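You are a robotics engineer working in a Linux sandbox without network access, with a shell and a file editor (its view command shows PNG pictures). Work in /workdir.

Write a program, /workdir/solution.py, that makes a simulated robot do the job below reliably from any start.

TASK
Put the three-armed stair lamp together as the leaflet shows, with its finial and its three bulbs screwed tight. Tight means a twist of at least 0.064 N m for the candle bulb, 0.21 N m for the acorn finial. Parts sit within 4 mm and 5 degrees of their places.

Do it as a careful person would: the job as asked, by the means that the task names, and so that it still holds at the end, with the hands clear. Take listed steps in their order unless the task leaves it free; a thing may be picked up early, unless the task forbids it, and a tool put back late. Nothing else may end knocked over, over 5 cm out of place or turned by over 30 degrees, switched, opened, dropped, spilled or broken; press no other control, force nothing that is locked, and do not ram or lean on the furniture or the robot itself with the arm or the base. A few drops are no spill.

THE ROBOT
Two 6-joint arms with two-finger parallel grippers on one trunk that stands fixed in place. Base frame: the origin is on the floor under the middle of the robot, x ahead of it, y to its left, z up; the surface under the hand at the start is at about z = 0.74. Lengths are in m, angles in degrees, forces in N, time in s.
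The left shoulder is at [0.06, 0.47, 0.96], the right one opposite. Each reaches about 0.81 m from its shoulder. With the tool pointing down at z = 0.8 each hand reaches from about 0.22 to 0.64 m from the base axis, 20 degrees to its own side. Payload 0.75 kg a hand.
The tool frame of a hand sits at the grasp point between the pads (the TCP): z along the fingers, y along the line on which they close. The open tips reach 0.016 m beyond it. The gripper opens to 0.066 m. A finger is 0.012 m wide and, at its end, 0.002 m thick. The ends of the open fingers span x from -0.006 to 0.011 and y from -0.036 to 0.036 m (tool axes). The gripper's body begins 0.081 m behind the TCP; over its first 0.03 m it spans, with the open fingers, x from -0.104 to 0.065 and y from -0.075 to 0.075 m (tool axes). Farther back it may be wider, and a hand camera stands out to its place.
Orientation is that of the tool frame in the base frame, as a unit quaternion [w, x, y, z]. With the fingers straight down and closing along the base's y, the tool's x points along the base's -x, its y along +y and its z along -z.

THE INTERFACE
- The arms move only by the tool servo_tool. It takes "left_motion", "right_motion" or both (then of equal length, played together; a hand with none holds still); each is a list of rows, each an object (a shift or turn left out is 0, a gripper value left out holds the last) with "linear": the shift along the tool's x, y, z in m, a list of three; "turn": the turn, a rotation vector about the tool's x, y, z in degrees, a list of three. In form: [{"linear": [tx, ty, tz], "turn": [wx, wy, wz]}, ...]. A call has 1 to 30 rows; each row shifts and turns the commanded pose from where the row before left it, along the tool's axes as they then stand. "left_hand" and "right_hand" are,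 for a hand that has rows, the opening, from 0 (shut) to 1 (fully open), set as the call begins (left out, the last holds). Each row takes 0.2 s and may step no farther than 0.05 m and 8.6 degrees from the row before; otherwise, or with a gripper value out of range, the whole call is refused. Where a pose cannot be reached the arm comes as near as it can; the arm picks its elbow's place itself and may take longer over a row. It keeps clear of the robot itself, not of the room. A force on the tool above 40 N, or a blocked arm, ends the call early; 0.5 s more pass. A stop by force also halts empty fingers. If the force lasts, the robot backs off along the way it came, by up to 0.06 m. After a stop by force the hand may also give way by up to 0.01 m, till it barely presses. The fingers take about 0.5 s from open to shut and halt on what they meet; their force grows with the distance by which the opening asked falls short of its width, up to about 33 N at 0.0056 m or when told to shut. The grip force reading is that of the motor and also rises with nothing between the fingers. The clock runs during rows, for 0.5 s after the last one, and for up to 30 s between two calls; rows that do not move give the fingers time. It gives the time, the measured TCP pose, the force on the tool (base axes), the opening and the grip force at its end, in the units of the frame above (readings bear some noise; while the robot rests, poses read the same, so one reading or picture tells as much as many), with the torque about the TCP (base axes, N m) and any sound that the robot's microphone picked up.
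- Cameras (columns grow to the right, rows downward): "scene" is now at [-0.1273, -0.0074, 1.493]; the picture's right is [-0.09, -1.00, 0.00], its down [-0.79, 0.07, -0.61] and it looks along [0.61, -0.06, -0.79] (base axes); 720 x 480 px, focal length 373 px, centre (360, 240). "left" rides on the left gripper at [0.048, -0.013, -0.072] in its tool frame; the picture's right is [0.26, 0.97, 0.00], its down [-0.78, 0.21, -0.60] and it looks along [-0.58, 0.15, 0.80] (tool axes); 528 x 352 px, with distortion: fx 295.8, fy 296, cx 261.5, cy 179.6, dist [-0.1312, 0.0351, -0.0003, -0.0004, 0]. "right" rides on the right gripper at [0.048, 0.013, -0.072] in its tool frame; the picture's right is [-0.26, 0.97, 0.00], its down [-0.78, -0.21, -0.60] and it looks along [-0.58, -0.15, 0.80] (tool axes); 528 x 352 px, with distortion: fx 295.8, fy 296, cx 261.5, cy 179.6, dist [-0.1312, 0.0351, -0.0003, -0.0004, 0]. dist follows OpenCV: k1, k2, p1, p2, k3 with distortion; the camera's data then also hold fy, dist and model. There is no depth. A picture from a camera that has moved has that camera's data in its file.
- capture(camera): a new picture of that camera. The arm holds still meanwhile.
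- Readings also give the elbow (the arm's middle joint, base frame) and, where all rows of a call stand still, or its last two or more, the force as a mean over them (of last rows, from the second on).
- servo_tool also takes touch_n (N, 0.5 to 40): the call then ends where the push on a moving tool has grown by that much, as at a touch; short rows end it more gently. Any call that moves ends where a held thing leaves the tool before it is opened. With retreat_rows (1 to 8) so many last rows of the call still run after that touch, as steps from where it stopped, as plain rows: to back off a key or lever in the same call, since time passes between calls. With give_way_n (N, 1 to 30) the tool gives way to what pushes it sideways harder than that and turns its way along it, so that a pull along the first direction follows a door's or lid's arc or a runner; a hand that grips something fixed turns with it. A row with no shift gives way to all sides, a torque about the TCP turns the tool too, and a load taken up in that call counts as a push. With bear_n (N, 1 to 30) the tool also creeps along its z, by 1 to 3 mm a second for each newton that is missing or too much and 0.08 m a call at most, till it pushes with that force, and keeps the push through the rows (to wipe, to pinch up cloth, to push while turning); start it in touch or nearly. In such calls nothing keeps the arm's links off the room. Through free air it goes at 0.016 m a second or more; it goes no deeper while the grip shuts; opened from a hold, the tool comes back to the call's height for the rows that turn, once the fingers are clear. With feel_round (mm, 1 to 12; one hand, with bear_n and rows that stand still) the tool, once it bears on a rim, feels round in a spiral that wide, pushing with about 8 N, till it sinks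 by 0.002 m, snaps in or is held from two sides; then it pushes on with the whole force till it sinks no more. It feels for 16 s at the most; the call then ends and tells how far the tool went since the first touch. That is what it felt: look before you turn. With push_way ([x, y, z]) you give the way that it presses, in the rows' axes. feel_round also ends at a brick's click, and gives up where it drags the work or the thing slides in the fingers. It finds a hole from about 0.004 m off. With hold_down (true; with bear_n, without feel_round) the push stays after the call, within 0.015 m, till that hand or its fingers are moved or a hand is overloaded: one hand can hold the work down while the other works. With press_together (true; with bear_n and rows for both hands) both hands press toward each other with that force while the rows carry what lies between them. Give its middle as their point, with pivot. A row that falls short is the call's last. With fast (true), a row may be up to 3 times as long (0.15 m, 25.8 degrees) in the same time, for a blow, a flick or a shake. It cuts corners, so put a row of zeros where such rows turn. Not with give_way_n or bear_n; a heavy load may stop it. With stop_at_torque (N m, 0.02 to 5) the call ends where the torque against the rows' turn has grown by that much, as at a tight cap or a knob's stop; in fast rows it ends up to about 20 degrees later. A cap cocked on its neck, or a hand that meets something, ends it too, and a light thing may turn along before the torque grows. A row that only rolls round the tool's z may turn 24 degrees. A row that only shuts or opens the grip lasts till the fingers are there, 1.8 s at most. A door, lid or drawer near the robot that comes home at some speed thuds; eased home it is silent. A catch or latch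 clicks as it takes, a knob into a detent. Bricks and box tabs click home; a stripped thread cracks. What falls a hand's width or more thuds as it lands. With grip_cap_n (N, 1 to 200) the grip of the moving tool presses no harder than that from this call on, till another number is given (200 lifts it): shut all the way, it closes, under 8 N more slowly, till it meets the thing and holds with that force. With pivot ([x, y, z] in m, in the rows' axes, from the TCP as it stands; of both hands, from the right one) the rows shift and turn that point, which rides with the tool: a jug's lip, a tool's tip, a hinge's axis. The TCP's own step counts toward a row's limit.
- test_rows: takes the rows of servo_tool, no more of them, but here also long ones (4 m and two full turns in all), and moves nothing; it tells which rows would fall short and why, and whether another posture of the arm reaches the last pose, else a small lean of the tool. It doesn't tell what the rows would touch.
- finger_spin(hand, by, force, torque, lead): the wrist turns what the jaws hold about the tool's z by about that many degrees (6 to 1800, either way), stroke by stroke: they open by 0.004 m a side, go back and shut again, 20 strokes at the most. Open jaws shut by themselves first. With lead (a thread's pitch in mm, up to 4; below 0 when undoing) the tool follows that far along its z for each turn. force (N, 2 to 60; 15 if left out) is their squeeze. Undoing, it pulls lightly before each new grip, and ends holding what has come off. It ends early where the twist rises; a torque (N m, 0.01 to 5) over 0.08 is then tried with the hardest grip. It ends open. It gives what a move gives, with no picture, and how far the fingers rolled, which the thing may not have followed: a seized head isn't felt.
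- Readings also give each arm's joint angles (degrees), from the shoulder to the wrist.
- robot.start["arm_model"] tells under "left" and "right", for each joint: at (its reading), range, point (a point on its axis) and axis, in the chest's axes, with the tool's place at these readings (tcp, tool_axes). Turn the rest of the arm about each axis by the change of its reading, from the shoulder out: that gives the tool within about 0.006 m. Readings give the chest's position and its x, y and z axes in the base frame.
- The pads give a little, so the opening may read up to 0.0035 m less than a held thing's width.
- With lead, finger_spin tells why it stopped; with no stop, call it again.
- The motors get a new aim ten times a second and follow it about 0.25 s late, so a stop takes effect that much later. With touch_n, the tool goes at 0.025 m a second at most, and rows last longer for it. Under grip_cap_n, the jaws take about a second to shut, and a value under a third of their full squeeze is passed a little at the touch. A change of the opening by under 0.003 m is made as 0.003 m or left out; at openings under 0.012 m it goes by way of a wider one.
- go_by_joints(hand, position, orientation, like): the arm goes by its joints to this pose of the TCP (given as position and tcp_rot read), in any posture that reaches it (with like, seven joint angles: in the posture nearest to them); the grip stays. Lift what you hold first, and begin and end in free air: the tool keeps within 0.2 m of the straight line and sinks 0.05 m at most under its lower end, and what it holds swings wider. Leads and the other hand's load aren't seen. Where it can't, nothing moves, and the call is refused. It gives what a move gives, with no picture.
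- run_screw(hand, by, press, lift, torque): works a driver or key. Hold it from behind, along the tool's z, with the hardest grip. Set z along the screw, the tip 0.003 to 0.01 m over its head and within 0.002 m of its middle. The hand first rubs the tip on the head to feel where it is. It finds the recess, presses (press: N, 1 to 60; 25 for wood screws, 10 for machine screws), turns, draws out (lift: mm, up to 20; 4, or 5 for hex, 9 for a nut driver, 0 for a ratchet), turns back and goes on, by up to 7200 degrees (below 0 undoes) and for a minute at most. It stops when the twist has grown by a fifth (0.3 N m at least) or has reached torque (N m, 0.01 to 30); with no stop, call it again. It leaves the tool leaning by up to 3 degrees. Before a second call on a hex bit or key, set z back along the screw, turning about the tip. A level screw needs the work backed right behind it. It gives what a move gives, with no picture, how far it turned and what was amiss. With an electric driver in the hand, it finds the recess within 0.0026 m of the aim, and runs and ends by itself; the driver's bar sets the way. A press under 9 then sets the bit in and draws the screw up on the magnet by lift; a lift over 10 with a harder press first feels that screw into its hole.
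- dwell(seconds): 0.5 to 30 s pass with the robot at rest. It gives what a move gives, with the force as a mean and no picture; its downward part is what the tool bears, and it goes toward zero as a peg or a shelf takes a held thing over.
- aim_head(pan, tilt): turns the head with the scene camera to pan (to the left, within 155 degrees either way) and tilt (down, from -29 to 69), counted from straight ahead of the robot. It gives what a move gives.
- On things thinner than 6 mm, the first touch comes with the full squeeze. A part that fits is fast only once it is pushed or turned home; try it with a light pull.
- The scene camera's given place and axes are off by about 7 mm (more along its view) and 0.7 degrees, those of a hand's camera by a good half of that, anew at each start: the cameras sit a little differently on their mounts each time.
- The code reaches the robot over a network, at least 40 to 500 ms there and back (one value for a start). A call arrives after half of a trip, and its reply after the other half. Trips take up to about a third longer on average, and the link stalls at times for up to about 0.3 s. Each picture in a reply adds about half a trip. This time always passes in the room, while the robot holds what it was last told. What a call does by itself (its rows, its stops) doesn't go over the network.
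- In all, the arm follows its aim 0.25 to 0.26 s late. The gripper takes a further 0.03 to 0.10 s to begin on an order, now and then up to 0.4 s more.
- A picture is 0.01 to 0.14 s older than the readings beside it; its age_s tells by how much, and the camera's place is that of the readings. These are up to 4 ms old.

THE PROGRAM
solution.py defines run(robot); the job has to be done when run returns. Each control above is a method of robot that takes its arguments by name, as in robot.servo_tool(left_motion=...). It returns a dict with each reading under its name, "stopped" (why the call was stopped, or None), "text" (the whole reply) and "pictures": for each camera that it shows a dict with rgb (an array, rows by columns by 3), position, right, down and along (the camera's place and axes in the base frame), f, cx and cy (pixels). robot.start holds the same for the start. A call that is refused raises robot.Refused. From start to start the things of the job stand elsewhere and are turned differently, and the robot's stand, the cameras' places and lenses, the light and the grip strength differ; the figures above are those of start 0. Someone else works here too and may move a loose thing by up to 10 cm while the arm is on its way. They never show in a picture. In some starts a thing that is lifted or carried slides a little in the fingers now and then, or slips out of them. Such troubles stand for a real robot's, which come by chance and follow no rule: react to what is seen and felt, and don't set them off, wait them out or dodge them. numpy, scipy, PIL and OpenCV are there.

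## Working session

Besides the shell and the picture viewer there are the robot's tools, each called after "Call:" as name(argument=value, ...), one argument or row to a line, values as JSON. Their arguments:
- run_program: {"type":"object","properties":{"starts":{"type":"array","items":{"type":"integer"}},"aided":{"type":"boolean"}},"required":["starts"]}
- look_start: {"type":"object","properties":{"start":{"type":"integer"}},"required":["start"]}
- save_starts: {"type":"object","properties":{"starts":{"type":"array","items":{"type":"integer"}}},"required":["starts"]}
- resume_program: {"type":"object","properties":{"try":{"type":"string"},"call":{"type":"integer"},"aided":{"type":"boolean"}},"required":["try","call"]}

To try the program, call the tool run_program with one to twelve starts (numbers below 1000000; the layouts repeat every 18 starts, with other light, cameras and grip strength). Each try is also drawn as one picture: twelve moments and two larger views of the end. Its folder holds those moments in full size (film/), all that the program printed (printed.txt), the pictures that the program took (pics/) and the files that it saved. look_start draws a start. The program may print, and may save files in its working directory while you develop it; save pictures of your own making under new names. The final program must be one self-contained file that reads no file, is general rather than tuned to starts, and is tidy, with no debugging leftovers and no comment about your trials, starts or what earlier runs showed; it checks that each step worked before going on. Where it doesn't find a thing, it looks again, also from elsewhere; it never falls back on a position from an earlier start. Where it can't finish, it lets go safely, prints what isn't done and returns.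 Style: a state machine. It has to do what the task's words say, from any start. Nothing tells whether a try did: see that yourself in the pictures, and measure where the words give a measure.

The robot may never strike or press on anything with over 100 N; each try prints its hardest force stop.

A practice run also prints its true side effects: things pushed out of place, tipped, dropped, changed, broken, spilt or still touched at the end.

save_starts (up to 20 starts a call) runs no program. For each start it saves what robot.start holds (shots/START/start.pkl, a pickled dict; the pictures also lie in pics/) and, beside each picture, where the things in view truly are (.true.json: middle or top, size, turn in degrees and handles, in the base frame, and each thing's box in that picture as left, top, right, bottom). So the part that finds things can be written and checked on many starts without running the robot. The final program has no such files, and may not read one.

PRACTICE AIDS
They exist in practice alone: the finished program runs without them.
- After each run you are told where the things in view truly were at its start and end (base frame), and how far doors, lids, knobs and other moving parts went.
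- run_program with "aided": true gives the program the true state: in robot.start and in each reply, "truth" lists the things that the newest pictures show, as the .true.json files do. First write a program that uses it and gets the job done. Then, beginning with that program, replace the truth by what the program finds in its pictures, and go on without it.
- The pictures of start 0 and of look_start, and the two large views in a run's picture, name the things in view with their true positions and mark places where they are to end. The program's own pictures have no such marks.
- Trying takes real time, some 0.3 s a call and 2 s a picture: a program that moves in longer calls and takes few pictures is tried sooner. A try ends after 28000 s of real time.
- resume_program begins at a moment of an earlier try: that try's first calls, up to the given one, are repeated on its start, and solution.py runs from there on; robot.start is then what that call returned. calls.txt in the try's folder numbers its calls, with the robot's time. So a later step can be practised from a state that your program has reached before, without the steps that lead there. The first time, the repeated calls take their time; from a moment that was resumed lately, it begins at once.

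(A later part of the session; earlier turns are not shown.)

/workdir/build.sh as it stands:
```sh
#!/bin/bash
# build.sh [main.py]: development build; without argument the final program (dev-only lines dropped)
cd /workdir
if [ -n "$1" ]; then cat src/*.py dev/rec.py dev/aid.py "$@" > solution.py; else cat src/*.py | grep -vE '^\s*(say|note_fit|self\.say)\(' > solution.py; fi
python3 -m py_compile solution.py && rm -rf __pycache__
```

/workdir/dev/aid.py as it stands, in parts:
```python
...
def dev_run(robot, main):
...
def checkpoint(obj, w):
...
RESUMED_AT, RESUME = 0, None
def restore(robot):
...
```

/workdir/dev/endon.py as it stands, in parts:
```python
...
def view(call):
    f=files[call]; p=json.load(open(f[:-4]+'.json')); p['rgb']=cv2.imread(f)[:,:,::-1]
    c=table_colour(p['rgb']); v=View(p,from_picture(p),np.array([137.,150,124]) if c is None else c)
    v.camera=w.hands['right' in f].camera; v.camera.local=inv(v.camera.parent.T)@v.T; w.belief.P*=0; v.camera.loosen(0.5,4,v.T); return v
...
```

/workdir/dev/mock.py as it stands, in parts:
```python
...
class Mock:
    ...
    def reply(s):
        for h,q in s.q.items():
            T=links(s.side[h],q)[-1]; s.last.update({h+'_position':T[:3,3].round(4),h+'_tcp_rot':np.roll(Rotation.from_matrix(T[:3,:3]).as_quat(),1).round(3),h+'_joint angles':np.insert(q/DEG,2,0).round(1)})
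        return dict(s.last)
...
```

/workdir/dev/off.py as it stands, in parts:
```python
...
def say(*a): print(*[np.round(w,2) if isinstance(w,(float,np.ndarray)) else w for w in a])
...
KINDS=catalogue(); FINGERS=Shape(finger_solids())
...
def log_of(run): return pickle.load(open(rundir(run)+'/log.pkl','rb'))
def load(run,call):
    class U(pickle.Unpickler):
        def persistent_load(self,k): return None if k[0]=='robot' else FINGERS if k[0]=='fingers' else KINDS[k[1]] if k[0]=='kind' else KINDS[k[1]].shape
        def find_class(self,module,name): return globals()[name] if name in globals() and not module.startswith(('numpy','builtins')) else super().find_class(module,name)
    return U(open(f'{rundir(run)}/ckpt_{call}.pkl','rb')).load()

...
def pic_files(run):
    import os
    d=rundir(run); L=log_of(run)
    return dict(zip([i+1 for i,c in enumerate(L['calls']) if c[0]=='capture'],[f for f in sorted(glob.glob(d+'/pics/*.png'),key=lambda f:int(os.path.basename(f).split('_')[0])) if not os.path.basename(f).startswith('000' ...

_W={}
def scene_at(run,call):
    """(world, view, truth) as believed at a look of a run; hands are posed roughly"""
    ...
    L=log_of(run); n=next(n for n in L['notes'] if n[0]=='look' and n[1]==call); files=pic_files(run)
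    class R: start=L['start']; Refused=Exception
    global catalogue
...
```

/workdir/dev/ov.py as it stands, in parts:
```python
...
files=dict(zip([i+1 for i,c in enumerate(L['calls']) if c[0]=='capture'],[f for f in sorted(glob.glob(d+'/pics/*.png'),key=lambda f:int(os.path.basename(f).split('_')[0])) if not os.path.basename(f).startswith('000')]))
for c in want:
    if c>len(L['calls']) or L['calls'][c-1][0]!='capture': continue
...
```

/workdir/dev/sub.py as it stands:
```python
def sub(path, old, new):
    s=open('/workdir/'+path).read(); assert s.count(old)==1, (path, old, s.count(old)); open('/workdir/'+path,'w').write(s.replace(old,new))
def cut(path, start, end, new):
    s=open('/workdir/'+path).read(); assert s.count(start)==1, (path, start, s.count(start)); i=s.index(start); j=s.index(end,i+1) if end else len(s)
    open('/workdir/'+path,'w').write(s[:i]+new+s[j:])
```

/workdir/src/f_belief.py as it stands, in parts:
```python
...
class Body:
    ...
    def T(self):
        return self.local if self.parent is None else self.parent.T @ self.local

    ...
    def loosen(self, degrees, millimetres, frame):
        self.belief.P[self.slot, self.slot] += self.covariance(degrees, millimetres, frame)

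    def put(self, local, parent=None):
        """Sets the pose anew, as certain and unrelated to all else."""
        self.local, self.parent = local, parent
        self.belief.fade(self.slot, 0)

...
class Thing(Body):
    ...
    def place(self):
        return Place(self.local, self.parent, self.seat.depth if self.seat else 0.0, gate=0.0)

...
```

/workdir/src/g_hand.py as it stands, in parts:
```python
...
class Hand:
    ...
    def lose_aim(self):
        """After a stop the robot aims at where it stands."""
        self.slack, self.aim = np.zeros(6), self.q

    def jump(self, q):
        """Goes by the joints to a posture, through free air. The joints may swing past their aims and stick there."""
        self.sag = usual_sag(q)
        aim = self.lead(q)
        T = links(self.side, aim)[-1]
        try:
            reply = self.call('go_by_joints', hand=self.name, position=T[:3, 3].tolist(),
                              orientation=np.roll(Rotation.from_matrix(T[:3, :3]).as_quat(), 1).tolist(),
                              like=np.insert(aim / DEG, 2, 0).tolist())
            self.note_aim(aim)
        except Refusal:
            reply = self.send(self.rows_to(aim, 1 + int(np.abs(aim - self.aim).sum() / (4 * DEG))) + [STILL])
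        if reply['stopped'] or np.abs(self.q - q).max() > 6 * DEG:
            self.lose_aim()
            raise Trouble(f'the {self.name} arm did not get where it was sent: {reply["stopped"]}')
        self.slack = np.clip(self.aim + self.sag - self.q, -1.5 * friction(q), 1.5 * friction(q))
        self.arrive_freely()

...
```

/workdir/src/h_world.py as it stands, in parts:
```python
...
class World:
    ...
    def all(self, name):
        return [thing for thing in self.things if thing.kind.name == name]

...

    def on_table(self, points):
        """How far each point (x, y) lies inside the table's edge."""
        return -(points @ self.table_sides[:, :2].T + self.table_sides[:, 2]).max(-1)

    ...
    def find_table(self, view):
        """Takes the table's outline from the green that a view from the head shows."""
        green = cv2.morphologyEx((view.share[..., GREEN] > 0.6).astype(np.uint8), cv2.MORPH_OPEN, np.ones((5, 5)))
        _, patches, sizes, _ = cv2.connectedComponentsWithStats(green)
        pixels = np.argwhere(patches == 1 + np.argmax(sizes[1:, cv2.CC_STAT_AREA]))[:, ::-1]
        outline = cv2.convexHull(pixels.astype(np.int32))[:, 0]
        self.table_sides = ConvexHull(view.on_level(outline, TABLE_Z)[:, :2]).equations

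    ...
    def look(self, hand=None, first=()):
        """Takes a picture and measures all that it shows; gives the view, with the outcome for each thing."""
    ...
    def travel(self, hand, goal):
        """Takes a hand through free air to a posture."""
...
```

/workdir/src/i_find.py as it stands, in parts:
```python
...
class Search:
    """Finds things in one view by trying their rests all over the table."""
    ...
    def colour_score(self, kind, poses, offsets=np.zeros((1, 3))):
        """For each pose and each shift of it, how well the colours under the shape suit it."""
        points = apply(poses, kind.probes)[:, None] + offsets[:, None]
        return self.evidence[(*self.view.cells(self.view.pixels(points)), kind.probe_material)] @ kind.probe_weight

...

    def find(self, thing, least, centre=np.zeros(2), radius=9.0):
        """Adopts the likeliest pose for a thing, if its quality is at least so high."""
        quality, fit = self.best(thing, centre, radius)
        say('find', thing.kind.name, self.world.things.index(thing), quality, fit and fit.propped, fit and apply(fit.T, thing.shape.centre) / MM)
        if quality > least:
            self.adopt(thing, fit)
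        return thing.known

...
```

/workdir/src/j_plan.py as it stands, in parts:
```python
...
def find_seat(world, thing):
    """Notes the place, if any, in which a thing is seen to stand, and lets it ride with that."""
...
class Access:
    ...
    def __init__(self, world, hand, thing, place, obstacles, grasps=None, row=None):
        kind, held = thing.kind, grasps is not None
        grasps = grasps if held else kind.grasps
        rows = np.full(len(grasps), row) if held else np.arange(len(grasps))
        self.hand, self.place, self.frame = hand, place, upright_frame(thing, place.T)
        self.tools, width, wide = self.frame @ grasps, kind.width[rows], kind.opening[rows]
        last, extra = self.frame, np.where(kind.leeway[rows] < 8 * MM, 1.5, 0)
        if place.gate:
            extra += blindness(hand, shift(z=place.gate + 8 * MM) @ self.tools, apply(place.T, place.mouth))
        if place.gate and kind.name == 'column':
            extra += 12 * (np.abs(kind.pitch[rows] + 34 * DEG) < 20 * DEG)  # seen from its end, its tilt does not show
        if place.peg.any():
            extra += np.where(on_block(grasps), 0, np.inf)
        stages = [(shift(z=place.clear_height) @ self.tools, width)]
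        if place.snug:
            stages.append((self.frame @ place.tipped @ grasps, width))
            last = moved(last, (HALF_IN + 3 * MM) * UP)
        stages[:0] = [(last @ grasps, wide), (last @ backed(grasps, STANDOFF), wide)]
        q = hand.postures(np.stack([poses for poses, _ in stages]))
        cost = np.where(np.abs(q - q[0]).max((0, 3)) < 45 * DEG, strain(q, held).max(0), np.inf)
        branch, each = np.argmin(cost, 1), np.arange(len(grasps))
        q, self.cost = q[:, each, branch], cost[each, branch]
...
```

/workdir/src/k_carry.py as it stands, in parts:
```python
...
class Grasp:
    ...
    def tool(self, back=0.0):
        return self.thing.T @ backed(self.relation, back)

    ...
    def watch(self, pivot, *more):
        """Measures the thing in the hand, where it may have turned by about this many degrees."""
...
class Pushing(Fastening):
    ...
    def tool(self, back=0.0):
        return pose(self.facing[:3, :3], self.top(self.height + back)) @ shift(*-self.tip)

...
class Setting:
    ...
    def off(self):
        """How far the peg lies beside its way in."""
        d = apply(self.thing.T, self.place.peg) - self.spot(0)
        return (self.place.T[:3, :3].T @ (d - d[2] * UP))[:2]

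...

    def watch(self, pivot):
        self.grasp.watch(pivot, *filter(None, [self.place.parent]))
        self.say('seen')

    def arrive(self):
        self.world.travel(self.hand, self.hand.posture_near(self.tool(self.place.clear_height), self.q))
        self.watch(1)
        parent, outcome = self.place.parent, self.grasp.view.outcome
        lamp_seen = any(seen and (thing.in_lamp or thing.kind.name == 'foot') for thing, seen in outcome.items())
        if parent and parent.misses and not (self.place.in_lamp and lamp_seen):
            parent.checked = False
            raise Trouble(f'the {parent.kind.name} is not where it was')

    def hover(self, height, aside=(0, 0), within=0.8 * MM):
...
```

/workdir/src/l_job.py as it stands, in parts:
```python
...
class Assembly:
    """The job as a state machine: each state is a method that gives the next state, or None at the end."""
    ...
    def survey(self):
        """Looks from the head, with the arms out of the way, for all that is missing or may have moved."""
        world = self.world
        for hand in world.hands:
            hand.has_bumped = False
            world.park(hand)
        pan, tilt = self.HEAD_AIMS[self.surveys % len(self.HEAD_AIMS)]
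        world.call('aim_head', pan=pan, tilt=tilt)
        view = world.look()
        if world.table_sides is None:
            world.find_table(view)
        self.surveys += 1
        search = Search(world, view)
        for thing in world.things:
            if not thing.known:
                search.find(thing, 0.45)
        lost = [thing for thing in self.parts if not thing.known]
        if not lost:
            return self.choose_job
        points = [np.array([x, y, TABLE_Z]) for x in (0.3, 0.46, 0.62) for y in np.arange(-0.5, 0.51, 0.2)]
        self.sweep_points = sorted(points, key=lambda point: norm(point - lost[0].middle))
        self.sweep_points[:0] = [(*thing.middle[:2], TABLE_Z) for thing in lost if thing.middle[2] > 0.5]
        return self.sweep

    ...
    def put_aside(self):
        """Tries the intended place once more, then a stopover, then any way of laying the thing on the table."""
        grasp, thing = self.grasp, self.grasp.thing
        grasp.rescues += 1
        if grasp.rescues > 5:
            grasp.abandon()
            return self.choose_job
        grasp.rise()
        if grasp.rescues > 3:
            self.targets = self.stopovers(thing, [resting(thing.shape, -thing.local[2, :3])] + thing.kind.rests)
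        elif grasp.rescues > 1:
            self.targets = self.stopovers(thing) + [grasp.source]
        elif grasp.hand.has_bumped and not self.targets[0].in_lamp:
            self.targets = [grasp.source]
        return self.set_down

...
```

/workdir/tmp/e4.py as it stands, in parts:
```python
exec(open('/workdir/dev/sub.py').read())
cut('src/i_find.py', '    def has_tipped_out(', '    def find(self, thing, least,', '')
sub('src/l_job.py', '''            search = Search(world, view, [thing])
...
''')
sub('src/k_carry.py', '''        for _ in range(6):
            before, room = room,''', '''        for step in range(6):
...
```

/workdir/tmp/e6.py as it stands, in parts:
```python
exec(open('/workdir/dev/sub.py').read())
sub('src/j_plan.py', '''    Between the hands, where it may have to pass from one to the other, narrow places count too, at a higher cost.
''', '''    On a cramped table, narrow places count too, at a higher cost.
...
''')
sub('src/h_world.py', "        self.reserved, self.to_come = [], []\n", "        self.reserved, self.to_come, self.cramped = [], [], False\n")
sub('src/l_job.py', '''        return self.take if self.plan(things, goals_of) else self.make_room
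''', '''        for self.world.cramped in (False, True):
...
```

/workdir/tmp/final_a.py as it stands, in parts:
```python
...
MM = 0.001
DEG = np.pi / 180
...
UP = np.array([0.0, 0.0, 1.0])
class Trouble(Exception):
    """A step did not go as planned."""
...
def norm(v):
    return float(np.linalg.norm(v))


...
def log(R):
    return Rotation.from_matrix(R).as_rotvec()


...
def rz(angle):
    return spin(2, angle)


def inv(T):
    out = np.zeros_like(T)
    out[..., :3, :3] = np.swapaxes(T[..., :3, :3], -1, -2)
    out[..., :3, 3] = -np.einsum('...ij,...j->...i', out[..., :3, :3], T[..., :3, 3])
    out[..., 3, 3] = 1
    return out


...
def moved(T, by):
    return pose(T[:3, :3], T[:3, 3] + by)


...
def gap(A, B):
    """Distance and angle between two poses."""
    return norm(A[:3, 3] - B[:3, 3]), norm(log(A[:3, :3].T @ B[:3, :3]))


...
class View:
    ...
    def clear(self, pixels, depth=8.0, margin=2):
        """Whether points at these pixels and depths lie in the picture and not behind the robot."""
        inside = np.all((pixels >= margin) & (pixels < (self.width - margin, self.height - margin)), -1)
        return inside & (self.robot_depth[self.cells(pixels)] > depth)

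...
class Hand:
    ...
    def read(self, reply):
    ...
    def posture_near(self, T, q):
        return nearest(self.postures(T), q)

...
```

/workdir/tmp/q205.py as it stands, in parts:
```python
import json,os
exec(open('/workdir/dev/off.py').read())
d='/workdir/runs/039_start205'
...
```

```bash
cd /workdir && grep -n "^def " src/a_math.py | cut -c1-110; grep -n "def turned" -A5 src/a_math.py; sed -n 40,100p src/f_belief.py; python3 - <<'E'
import re
s=open('/workdir/dev/off.py').read()
s=s.replace("""    return dict(zip([i+1 for i,c in enumerate(L['calls']) if c[0]=='capture'],[f for f in sorted(glob.glob(d+'/pics/*.png'),key=lambda f:int(os.path.basename(f).split('_')[0])) if not os.path.basename(f).startswith('000')]))""",
"""    caps=[i+1 for i,c in enumerate(L['calls']) if c[0]=='capture']; fs=[f for f in sorted(glob.glob(d+'/pics/*.png'),key=lambda f:int(os.path.basename(f).split('_')[0])) if not os.path.basename(f).startswith('000')]
    return dict(zip(caps,fs[len(fs)-len(caps):]))""")
open('/workdir/dev/off.py','w').write(s)
s=open('/workdir/dev/ov.py').read()
s=s.replace("for c in want:","""caps=sorted(i+1 for i,c in enumerate(L['calls']) if c[0]=='capture'); fs=[f for f in sorted(glob.glob(d+'/pics/*.png'),key=lambda f:int(os.path.basename(f).split('_')[0])) if not os.path.basename(f).startswith('000')]
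files=dict(zip(caps,fs[len(fs)-len(caps):]))
for c in want:""",1)
open('/workdir/dev/ov.py','w').write(s)
E
```

```text
32:def unit(v):
37:def norm(v):
41:def wrap(angle):
45:def exp(turn):
49:def log(R):
53:def pose(R=None, p=(0, 0, 0)):
61:def shift(x=0.0, y=0.0, z=0.0):
65:def spin(axis, angle):
74:def rx(angle):
78:def ry(angle):
82:def rz(angle):
86:def inv(T):
94:def apply(T, points):
101:def moved(T, by):
105:def turned(T, turn, about):
111:def swing(a, b):
120:def along(direction, origin=(0, 0, 0)):
125:def twist(x):
130:def untwist(T):
134:def adjoint(T):
142:def blend(A, B, part):
147:def gap(A, B):
152:def lean(T):
156:def heading(v):
160:def nearest_rotation(M):
165:def from_reading(position, quaternion):
169:def from_picture(picture):
105:def turned(T, turn, about):
106-    """T turned by a rotation vector about a point, both in the outer frame."""
107-    R = exp(turn)
108-    return pose(R, about - R @ about) @ T
109-
110-
        belief.P[self.slot, self.slot] = self.variance

    def correct(self, step):
        self.value = self.value + step

    def fade(self, kept):
        self.value = self.value * kept
        self.belief.fade(self.slot, kept)
        self.belief.P[self.slot, self.slot] += (1 - kept ** 2) * self.variance


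class Body:
    """Something with an uncertain pose on a parent: a hand, another body, or None for the room."""

    def __init__(self, belief, local, parent=None):
        self.belief, self.slot = belief, belief.enrol(self)
        self.local, self.parent = local, parent

    @property
    def T(self):
        return self.local if self.parent is None else self.parent.T @ self.local

    def jacobian(self):
        """Its small step in the base frame, per entry of the belief."""
        J = np.zeros((6, Belief.SIZE)) if self.parent is None else self.parent.jacobian()
        J[:, self.slot] += adjoint(self.T)
        return J

    def against(self, other):
        """Its small step in its own frame as seen from another, per entry of the belief."""
        return adjoint(inv(self.T)) @ (self.jacobian() - (0 if other is None else other.jacobian()))

    def correct(self, step):
        self.local = self.local @ twist(step)

    def covariance(self, degrees, millimetres, frame):
        """The covariance, in its own frame, of turns and shifts of these sizes along a frame's axes."""
        root = adjoint(inv(self.T) @ frame) * np.r_[np.ones(3) * degrees * DEG, np.ones(3) * millimetres * MM]
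        return root @ root.T

    def loosen(self, degrees, millimetres, frame):
        self.belief.P[self.slot, self.slot] += self.covariance(degrees, millimetres, frame)

    def put(self, local, parent=None):
        """Sets the pose anew, as certain and unrelated to all else."""
        self.local, self.parent = local, parent
        self.belief.fade(self.slot, 0)

    def pass_to(self, parent):
        """Changes the parent; the pose and what is known about it stay."""
        J, P, T = self.against(parent), self.belief.P, self.T
        P[self.slot] = J @ P
        P[:, self.slot] = P @ J.T
        self.local, self.parent = T if parent is None else inv(parent.T) @ T, parent

    def pull(self, goal, degrees, millimetres, frame, other=None):
        """Takes in that it lies at the goal pose, this closely along a frame's axes, as seen from another."""
        error = np.r_[np.ones(3) * degrees * DEG, np.ones(3) * millimetres * MM]
        H = adjoint(inv(frame) @ self.T) @ self.against(other)
        self.belief.update(H, untwist(inv(frame) @ goal @ inv(self.T) @ frame), np.diag(error ** 2))
```

```bash
cd /workdir && cat > tmp/t.py <<'E'
exec(open('dev/off.py').read())
import os
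nw=0; out=[]
for d in sorted(glob.glob('runs/03[1478]_*')+glob.glob('runs/04[0-2]_*')):
    if not os.path.exists(d+'/log.pkl'): continue
    L=pickle.load(open(d+'/log.pkl','rb'))
    active=None
    for n in L['notes']:
        if n[0]=='say':
            if n[2].startswith('put') and (' on foot' in n[2] or ' on arm [' in n[2]): active=n[2][:20]
            elif n[2].startswith(('STATE let_go','TROUBLE')): active=None
        elif n[0]=='look' and active:
            foot=next((T for j,nm,T,o in n[4] if nm=='foot'),None)
            if foot is None: continue
            held=active.split()[1]
            os_=[(nm,o) for j,nm,T,o in n[4] if nm=='foot' or (KINDS[nm].is_part and nm!=held and norm(T[:2,3]-foot[:2,3])<.125 and T[2,3]>.8)]
            nw+=1
            if not any(o is True for _,o in os_) and any(o is False for _,o in os_): out.append((d[5:],n[1],active,[nm for nm,o in os_ if o is False]))
print(nw,len(out))
for o in out[:40]: print(o)
E
python3 tmp/t.py | cut -c1-200
```

```text
4331 18
('031_start104', 440, 'put finial on foot [', ['column'])
('031_start104', 445, 'put finial on foot [', ['column'])
('031_start104', 450, 'put finial on foot [', ['column'])
('031_start104', 451, 'put finial on foot [', ['column'])
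('031_start104', 457, 'put finial on foot [', ['column'])
('031_start104', 462, 'put finial on foot [', ['column'])
('040_start160', 437, 'put finial on foot [', ['column'])
('042_start168', 780, 'put shade on arm [30', ['foot', 'arm', 'arm', 'cover', 'bulb', 'column'])
('042_start168', 787, 'put shade on arm [30', ['foot', 'arm', 'cover', 'bulb'])
('042_start168', 789, 'put shade on arm [30', ['foot', 'arm', 'cover', 'bulb', 'column'])
('042_start168', 792, 'put shade on arm [30', ['foot', 'arm', 'cover', 'bulb', 'column'])
('042_start168', 797, 'put shade on arm [30', ['foot', 'arm', 'cover', 'bulb', 'column'])
('042_start168', 802, 'put shade on arm [30', ['foot', 'arm', 'cover', 'bulb', 'column'])
('042_start168', 804, 'put shade on arm [30', ['foot', 'arm', 'cover', 'bulb', 'column'])
('042_start168', 807, 'put shade on arm [30', ['foot', 'arm', 'cover', 'bulb', 'column'])
('042_start168', 811, 'put shade on arm [30', ['foot', 'arm', 'cover', 'bulb', 'column'])
('042_start168', 817, 'put shade on arm [30', ['foot', 'arm', 'cover', 'bulb', 'column'])
('042_start168', 819, 'put shade on arm [30', ['foot', 'arm', 'cover', 'bulb', 'column'])
```

```bash
cd /workdir && cat > tmp/e.py <<'E'
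exec(open('dev/sub.py').read())
sub('src/k_carry.py','''    def watch(self, pivot):
        self.grasp.watch(pivot, *filter(None, [self.place.parent]))
        self.say('seen')

    def arrive(self):
        self.world.travel(self.hand, self.hand.posture_near(self.tool(self.place.clear_height), self.q))
        self.watch(1)
        parent, outcome = self.place.parent, self.grasp.view.outcome
        lamp_seen = any(seen and (thing.in_lamp or thing.kind.name == 'foot') for thing, seen in outcome.items())
        if parent and parent.misses and not (self.place.in_lamp and lamp_seen):
            parent.checked = False
            raise Trouble(f'the {parent.kind.name} is not where it was')
''','''    def watch(self, pivot, misses=2):
        """Measures the thing and what it is to stand on; that counts as gone once it is missed so many times."""
        parent = self.place.parent
        self.grasp.watch(pivot, *filter(None, [parent]))
        self.say('seen')
        lamp_seen = any(self.grasp.view.outcome.get(thing) for thing in self.world.lamp)
        if parent and parent.misses >= misses and not (self.place.in_lamp and lamp_seen):
            parent.checked = False
            raise Trouble(f'the {parent.kind.name} is not where it was')

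    def arrive(self):
        self.world.travel(self.hand, self.hand.posture_near(self.tool(self.place.clear_height), self.q))
        self.watch(1, misses=1)
''')
sub('src/h_world.py','''    def on_table(self, points):''','''    @property
    def lamp(self):
        """The foot and all that stands on it."""
        return self.all('foot') + [thing for thing in self.things if thing.in_lamp]

    def on_table(self, points):''')
sub('src/j_plan.py','''        if place.gate and kind.name == 'column':
            extra += 12 * (np.abs(kind.pitch[rows] + 34 * DEG) < 20 * DEG)  # seen from its end, its tilt does not show
''','''        if place.gate and kind.name == 'column':
            extra += 12 * (np.abs(kind.pitch[rows] + 34 * DEG) < 20 * DEG)  # seen from its end, its tilt does not show
        if place.gate and kind.name == 'shade':
            extra += 12 * (kind.pitch[rows] > 20 * DEG)  # seen from its side, it hides the bulb
''')
sub('src/i_find.py','''    def find(self, thing, least,''','''    def follow_lamp(self):
        """Moves the whole lamp to a pose nearby that suits the colours much better, if any; tells whether it did."""
        foot, turns = self.world.lamp[0], np.arange(-42, 43, 3) * DEG
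        moves = np.mgrid[-48:49:4, -48:49:4, 0:1].reshape(3, -1).T * MM
        scores = np.mean([self.colour_score(thing.kind, foot.T @ rz(turns) @ inv(foot.T) @ thing.T, moves)
                          for thing in self.world.lamp], 0)
        turn, move = np.unravel_index(np.argmax(scores), scores.shape)
        say('follow', scores.max(), scores[len(turns) // 2, len(moves) // 2], turns[turn] / DEG, moves[move] / MM)
        if scores.max() < scores[len(turns) // 2, len(moves) // 2] + 0.08:
            return False
        foot.put(moved(foot.T @ rz(turns[turn]), moves[move]))
        foot.loosen(3 * UP, 4 - 3 * UP, foot.T)
        return True

    def find(self, thing, least,''')
E
python3 tmp/e.py && cat > tmp/t.py <<'E'
exec(open('dev/off.py').read())
def lampify(w):
    foot=w.all('foot')[0]
    for nm in ('arm','cover','column','finial','bulb','shade'):
        for t in w.all(nm):
            t.seat=None
    for nm in ('arm','cover','column','finial','bulb','shade'):
        for t in w.all(nm):
            if t.known: find_seat(w,t)
    return foot
for c in (780,802,824,825,828,830,833,835):
    w,v,tr=scene_at('042_start168',c)
    foot=w.all('foot')[0]
    if not foot.known: foot.known=True; foot.put(F)
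    F=foot.T.copy()
    lampify(w); t0=time.time()
    print(c,len(w.lamp),end=' ')
    Search(w,v,w.lamp).follow_lamp(); print('   ',foot.T[:2,3]/MM,time.time()-t0)
E
python3 tmp/t.py | cut -c1-200
```

```text
Traceback (most recent call last):
  File "/workdir/tmp/t.py", line 12, in <module>
    w,v,tr=scene_at('042_start168',c)
           ~~~~~~~~^^^^^^^^^^^^^^^^^^
  File "<string>", line 37, in scene_at
  File "<string>", line 1436, in __init__
  File "<string>", line 1208, in __init__
KeyError: 'right'
```

```bash
cd /workdir && sed -i "s/class R: start=L\['start'\]; Refused=Exception/class R: start=L['start'] if 'right' in L['start'].get('pictures',{}) and 'left' in L['start']['pictures'] else log_of('041_start168')['start']; Refused=Exception/" dev/off.py && python3 tmp/t.py | cut -c1-200
```

```text
780 13 follow 0.0 -0.0 -42.0 [-48.  48.   0.]
    [335.31  92.89] 2.3976359367370605
802 13 follow 0.0 -0.0 -42.0 [-48. -48.   0.]
    [335.31  92.89] 2.063075065612793
824 13 follow 0.0 -0.0 -42.0 [-48. -48.   0.]
    [335.31  92.89] 2.0730679035186768
825 13 follow 0.0 -0.0 -42.0 [-48. -48.   0.]
    [335.3   92.89] 2.1081902980804443
828 13 follow 0.0 -0.0 -42.0 [-48. -48.   0.]
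    [335.3  92.9] 2.1352925300598145
830 13 follow 0.0 0.0 -42.0 [-48. -48.   0.]
    [335.3  92.9] 2.1301047801971436
833 13 follow 0.0 0.0 -42.0 [-48. -48.   0.]
    [335.3  92.9] 2.2342185974121094
835 13 follow 0.0 0.0 -42.0 [-48. -48.   0.]
    [335.3  92.9] 2.604733467102051
```

```bash
cd /workdir && sed -i "s/^for c in (780/w0,_,_=scene_at('041_start168',320); _W['042_start168']=w0\nfor c in (780/" tmp/t.py && python3 tmp/t.py | cut -c1-200
```

```text
780 13 follow 0.11 0.02 -24.0 [-8. 24.  0.]
    [327.31 116.89] 2.4104294776916504
802 13 follow 0.1 0.02 -24.0 [-8. 16.  0.]
    [327.31 108.89] 2.372663974761963
824 13 follow 0.1 -0.04 27.0 [-8. 20.  0.]
    [327.31 112.89] 2.2325735092163086
825 13 follow 0.29 -0.07 21.0 [-12.  16.   0.]
    [323.3  108.89] 2.2997210025787354
828 13 follow 0.28 -0.07 24.0 [-12.  20.   0.]
    [323.3 112.9] 2.2954463958740234
830 13 follow 0.13 -0.01 21.0 [-8. 20.  0.]
    [327.3 112.9] 2.0813519954681396
833 13 follow 0.07 0.04 21.0 [-12.  20.   0.]
    [335.3  92.9] 2.673532247543335
835 13 follow 0.07 0.04 21.0 [-12.  20.   0.]
    [335.3  92.9] 2.5971426963806152
```

```bash
cd /workdir && cat > tmp/t.py <<'E'
exec(open('dev/off.py').read())
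last=[]
def say(*a): last[:]=a
def lampify(w):
    for t in w.things: t.seat=None
    for nm in ('arm','cover','column','finial','bulb','shade'):
        for t in w.all(nm):
            if t.known: find_seat(w,t)
rng=np.random.default_rng(int(sys.argv[1]))
for run in sys.argv[2:]:
    L=log_of(run); cs=[n[1] for n in L['notes'] if n[0]=='look' and n[2]=='scene' and n[1]>120]
    for c in rng.choice(cs,6,replace=False):
        w,v,tr=scene_at(run,c); foot=w.all('foot')[0]; lampify(w)
        if len(w.lamp)<2: continue
        F=foot.T.copy(); s=Search(w,v,w.lamp); s.follow_lamp(); a=list(last)
        a0=rng.uniform(0,6.28); foot.put(moved(F@rz(rng.choice([-1,1])*rng.uniform(8,25)*DEG),rng.uniform(8,30)*MM*np.array([np.cos(a0),np.sin(a0),0])))
        ok=s.follow_lamp(); g=gap(foot.T,F)
        print(run[-3:],c,len(w.lamp),f'stay {a[1]:.2f} {a[2]:.2f} d{a[1]-a[2]:.2f} {a[3]:.0f} | moved d{last[1]-last[2]:.2f} {ok} err {g[0]/MM:.0f} mm {g[1]/DEG:.0f} deg')
    _W.clear()
E
(python3 tmp/t.py 1 041_start170 041_start171 041_start172 041_start173 > tmp/o1 &  python3 tmp/t.py 2 041_start174 041_start175 041_start176 041_start177 > tmp/o2; wait); cat tmp/o1 tmp/o2
```

```text
170 729 9 stay 0.36 0.36 d0.00 0 | moved d0.40 True err 3 mm 0 deg
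170 405 7 stay 0.05 0.03 d0.02 -24 | moved d0.04 False err 15 mm 17 deg
170 933 12 stay 0.28 0.28 d0.00 0 | moved d0.32 True err 4 mm 1 deg
170 372 6 stay 0.29 0.29 d0.00 0 | moved d0.20 True err 4 mm 1 deg
170 241 3 stay 0.32 0.32 d0.00 0 | moved d0.27 True err 1 mm 1 deg
170 146 2 stay 0.14 0.08 d0.06 -36 | moved d0.09 True err 24 mm 22 deg
171 541 8 stay 0.35 0.35 d0.00 0 | moved d0.30 True err 4 mm 0 deg
171 814 11 stay 0.23 0.23 d0.00 0 | moved d0.12 True err 2 mm 2 deg
171 412 7 stay 0.02 0.02 d0.00 -3 | moved d0.04 False err 21 mm 22 deg
171 217 3 stay 0.13 0.12 d0.01 0 | moved d0.15 True err 3 mm 1 deg
171 276 4 stay 0.24 0.24 d0.00 0 | moved d0.14 True err 3 mm 2 deg
171 337 5 stay 0.20 0.19 d0.01 -24 | moved d0.18 True err 6 mm 3 deg
172 420 6 stay 0.28 0.28 d0.00 0 | moved d0.13 True err 1 mm 1 deg
172 213 2 stay 0.34 0.31 d0.03 -3 | moved d0.11 True err 13 mm 7 deg
172 267 3 stay 0.22 0.21 d0.01 0 | moved d0.28 True err 11 mm 5 deg
172 381 5 stay 0.17 0.09 d0.07 -24 | moved d0.13 True err 9 mm 5 deg
172 483 7 stay 0.11 0.09 d0.02 0 | moved d0.09 True err 4 mm 0 deg
172 703 9 stay 0.32 0.30 d0.02 0 | moved d0.37 True err 5 mm 1 deg
173 289 3 stay 0.27 0.22 d0.05 0 | moved d0.08 True err 14 mm 2 deg
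173 478 7 stay 0.04 0.04 d0.00 3 | moved d0.08 False err 12 mm 20 deg
173 702 9 stay 0.34 0.33 d0.01 0 | moved d0.26 True err 6 mm 0 deg
173 792 9 stay 0.29 0.27 d0.02 0 | moved d0.33 True err 7 mm 1 deg
173 968 12 stay 0.11 0.10 d0.00 0 | moved d0.05 False err 27 mm 15 deg
174 513 8 stay 0.19 0.18 d0.01 -3 | moved d0.17 True err 3 mm 3 deg
174 931 12 stay 0.25 0.25 d0.00 0 | moved d0.22 True err 2 mm 1 deg
174 356 6 stay 0.34 0.31 d0.02 0 | moved d0.26 True err 3 mm 0 deg
174 304 5 stay 0.31 0.31 d0.00 0 | moved d0.16 True err 2 mm 0 deg
174 706 9 stay 0.30 0.29 d0.00 0 | moved d0.34 True err 4 mm 1 deg
174 193 3 stay 0.10 0.03 d0.07 -18 | moved d0.11 True err 23 mm 18 deg
175 634 8 stay 0.33 0.33 d0.00 0 | moved d0.33 True err 3 mm 1 deg
175 502 7 stay 0.17 0.17 d0.00 0 | moved d0.07 False err 27 mm 18 deg
175 429 5 stay 0.20 0.14 d0.06 -24 | moved d0.17 True err 61 mm 30 deg
175 466 6 stay 0.27 0.27 d0.00 0 | moved d0.11 True err 3 mm 2 deg
175 280 3 stay 0.28 0.28 d0.00 3 | moved d0.15 True err 1 mm 2 deg
176 440 7 stay 0.02 0.01 d0.00 9 | moved d0.06 False err 17 mm 21 deg
176 203 3 stay 0.17 0.11 d0.06 -21 | moved d0.13 True err 49 mm 25 deg
176 881 12 stay 0.05 0.04 d0.01 6 | moved d0.10 True err 5 mm 1 deg
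176 406 6 stay 0.29 0.29 d0.00 0 | moved d0.28 True err 5 mm 2 deg
176 375 6 stay 0.26 0.26 d0.00 0 | moved d0.24 True err 6 mm 0 deg
176 280 4 stay 0.20 0.19 d0.01 0 | moved d0.14 True err 7 mm 0 deg
177 1016 11 stay 0.07 0.04 d0.03 -24 | moved d0.11 True err 17 mm 3 deg
177 279 2 stay 0.14 0.03 d0.10 -21 | moved d0.10 True err 27 mm 22 deg
177 562 7 stay 0.10 0.09 d0.01 -18 | moved d0.13 True err 4 mm 4 deg
177 684 8 stay 0.24 0.24 d0.00 0 | moved d0.23 True err 3 mm 0 deg
177 925 10 stay 0.36 0.36 d0.01 0 | moved d0.13 True err 4 mm 1 deg
```

```bash
cd /workdir && cat > tmp/t.py <<'E'
exec(open('dev/off.py').read())
import os
for d in sorted(glob.glob('runs/03[1478]_*')+glob.glob('runs/04[0-2]_*')):
    if not os.path.exists(d+'/log.pkl'): continue
    L=pickle.load(open(d+'/log.pkl','rb'))
    says=[n for n in L['notes'] if n[0]=='say']
    active=None
    for k,n in enumerate(says):
        if n[2].startswith('put'): active=n[2][:22]
        elif n[2].startswith('STATE let_go'): active=None
        elif n[2].startswith('TROUBLE'):
            if active and ('run into' in n[2] or 'force' in n[2]): print(d[5:],n[1],active,n[2][8:40],[m[2][:30] for m in says[k+1:k+25] if m[2].startswith(('put','TROUBLE','released'))][:3])
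            active=None
E
python3 tmp/t.py | cut -c1-220
```

```text
042_start168 764 put shade on arm [306. the left hand has run into somet ['put shade on arm [306.03 199.6']
042_start168 992 put shade on arm [243. the left hand has run into somet ['put shade on arm [243.55 174.3']
```

```bash
cd /workdir && cat > tmp/e.py <<'E'
exec(open('dev/sub.py').read())
sub('src/k_carry.py','''            parent.checked = False
            raise Trouble(f'the {parent.kind.name} is not where it was')
''','''            parent.checked = False
            self.hand.has_bumped |= parent.misses > 1
            raise Trouble(f'the {parent.kind.name} is not where it was')
''')
sub('src/i_find.py','''len(moves) // 2] + 0.08:
            return False
        foot.put(moved(foot.T @ rz(turns[turn]), moves[move]))
        foot.loosen(3 * UP, 4 - 3 * UP, foot.T)
''','''len(moves) // 2] + 0.12:
            return False
        foot.put(moved(foot.T @ rz(turns[turn]), moves[move]))
        foot.loosen(3 * UP, 5 - 4 * UP, foot.T)
        foot.known = True
''')
sub('src/l_job.py','''            world.find_table(view)
        self.surveys += 1
''','''            world.find_table(view)
        if len(world.lamp) > 3 and Search(world, view, world.lamp).follow_lamp():
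            view = world.look()
        self.surveys += 1
''')
sub('src/l_job.py','''        elif grasp.hand.has_bumped and not self.targets[0].in_lamp:
''','''        elif grasp.hand.has_bumped:
''')
sub('src/l_job.py','''        """Tries the intended place once more, then a stopover, then any way of laying the thing on the table."""
''','''        """Tries the intended place once more, then a stopover, then any way of laying the thing on the table.

        After a bump the thing goes back to where it came from, for its place may have been pushed away.
        """
''')
E
python3 tmp/e.py; grep -n "has_bumped" src/*.py | cut -c1-160; ls runs/042_start168/ckpt_* | tr '\n' ' '; grep -n "def checkpoint" -A28 dev/aid.py
```

```text
src/g_hand.py:82:        self.load, self.has_bumped = None, False
src/g_hand.py:154:            self.has_bumped = True
src/k_carry.py:145:            if (clear and step >= 2 * hand.has_bumped) or not within_limits(hand.posture_near(higher, hand.q), True):
src/k_carry.py:462:            self.hand.has_bumped |= parent.misses > 1
src/l_job.py:86:            hand.has_bumped = False
src/l_job.py:153:        if not all(thing.known for thing in self.parts) or any(hand.has_bumped for hand in world.hands):
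src/l_job.py:298:        elif grasp.hand.has_bumped:
runs/042_start168/ckpt_1003.pkl runs/042_start168/ckpt_1031.pkl runs/042_start168/ckpt_1060.pkl runs/042_start168/ckpt_1200.pkl runs/042_start168/ckpt_1209.pkl runs/042_start168/ckpt_1213.pkl runs/042_start168/ckpt_1239.pkl runs/042_start168/ckpt_1261.pkl runs/042_start168/ckpt_1266.pkl runs/042_start168/ckpt_1269.pkl runs/042_start168/ckpt_1276.pkl runs/042_start168/ckpt_1284.pkl runs/042_start168/ckpt_1293.pkl runs/042_start168/ckpt_1409.pkl runs/042_start168/ckpt_320.pkl runs/042_start168/ckpt_352.pkl runs/042_start168/ckpt_386.pkl runs/042_start168/ckpt_402.pkl runs/042_start168/ckpt_443.pkl runs/042_start168/ckpt_482.pkl runs/042_start168/ckpt_515.pkl runs/042_start168/ckpt_599.pkl runs/042_start168/ckpt_633.pkl runs/042_start168/ckpt_683.pkl runs/042_start168/ckpt_717.pkl runs/042_start168/ckpt_768.pkl runs/042_start168/ckpt_797.pkl runs/042_start168/ckpt_810.pkl runs/042_start168/ckpt_815.pkl runs/042_start168/ckpt_842.pkl runs/042_start168/ckpt_877.pkl runs/042_start168/ckpt_932.pkl runs/042_start168/ckpt_970.pkl 55:def checkpoint(obj, w):
56-    import pickle, io
57-    _fake_module()
58-    names = {id(w.robot): ('robot', ''), id(w.open_fingers): ('fingers', '')}
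59-    for k, kind in w.kinds.items():
60-        names[id(kind)], names[id(kind.shape)] = ('kind', k), ('shape', k)
61-    class P(pickle.Pickler):
62-        def persistent_id(self, o): return names.get(id(o))
63-    with open(f'ckpt_{len(REC.calls) + RESUMED_AT}.pkl', 'wb') as f:
64-        P(f).dump(obj)
65-
66-
67-RESUMED_AT, RESUME = 0, None
68-
69-
70-def restore(robot):
71-    import pickle, io, base64, zlib
72-    _fake_module()
73-    kinds, fingers = catalogue(), Shape(finger_solids())
74-    class U(pickle.Unpickler):
75-        def persistent_load(self, k):
76-            return robot if k[0] == 'robot' else fingers if k[0] == 'fingers' else kinds[k[1]] if k[0] == 'kind' else kinds[k[1]].shape
77-        def find_class(self, module, name):
78-            return globals()[name] if name in globals() and not module.startswith(('numpy', 'builtins')) else super().find_class(module, name)
79-    return U(io.BytesIO(zlib.decompress(base64.b64decode(RESUME)))).load()
80-
81-
82-def truth_near(thing):
83-    t = next((c[2]['truth'] for c in REC.calls[::-1] if c[0] == 'capture' and 'truth' in c[2]), [])
```

```bash
cd /workdir && cat > tmp/e.py <<'E'
exec(open('dev/sub.py').read())
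sub('src/g_hand.py','''            self.lose_aim()
            raise Trouble(f'the {self.name} arm did not get''','''            self.lose_aim()
            self.has_bumped |= 'force' in str(reply['stopped'])
            raise Trouble(f'the {self.name} arm did not get''')
E
python3 tmp/e.py; cat > exp/x15.py <<'E'


_choose = Assembly.choose_job
_count = [0, None]


def choose_job(self):
    if not any(t.doubtful or not t.known for t in self.parts):
        checkpoint(self, self.world)
    state = _choose(self)
    if _count[1] is None:
        _count[1] = np.random.default_rng(int(abs(self.foot.T[0, 3]) * 1e7))
        _count.append(_count[1].choice(['cover', 'column', 'finial', 'bulb', 'bulb', 'shade', 'shade', 'shade']))
    if state == self.take and not _count[0] and self.thing.kind.name == _count[2] and self.move.target.place.in_lamp:
        _count[0], rng = 1, _count[1]
        a = rng.uniform(0, 6.28)
        turn, move = rng.choice([-1, 1]) * rng.uniform(8, 20) * DEG, rng.uniform(10, 22) * MM * np.array([np.cos(a), np.sin(a), 0])
        self.foot.local = moved(self.foot.T @ rz(turn), move)
        say('TROUBLE made: belief shifted', turn / DEG, move / MM)
        print('belief shifted before', _count[2])
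    return state


Assembly.choose_job = choose_job
Assembly.MOST_SETBACKS = 14


def main(robot):
    job = restore(robot) if RESUME else Assembly(robot)
    job.run(job.choose_job if RESUME else job.get_ready)


def run(robot):
    dev_run(robot, main)
E
./build.sh && python3 dev/lint.py | tail -4 | cut -c1-200; ./build.sh exp/x15.py; df -h /workdir | tail -1
```

```text
imports ['cv2', 'np', 'ndimage', 'ConvexHull', 'Rotation'] unused []
undefined []
undefined self attrs []
[(2869, "print(f'Setback: {trouble}.')"), (3149, "print(f'Setback: {trouble}.')"), (3151, "print('Not done: ' + ', '.join(undone) + '.' if undone else 'The lamp is togethe")]
/dev/vda        252G   44G   39G  54% /
```

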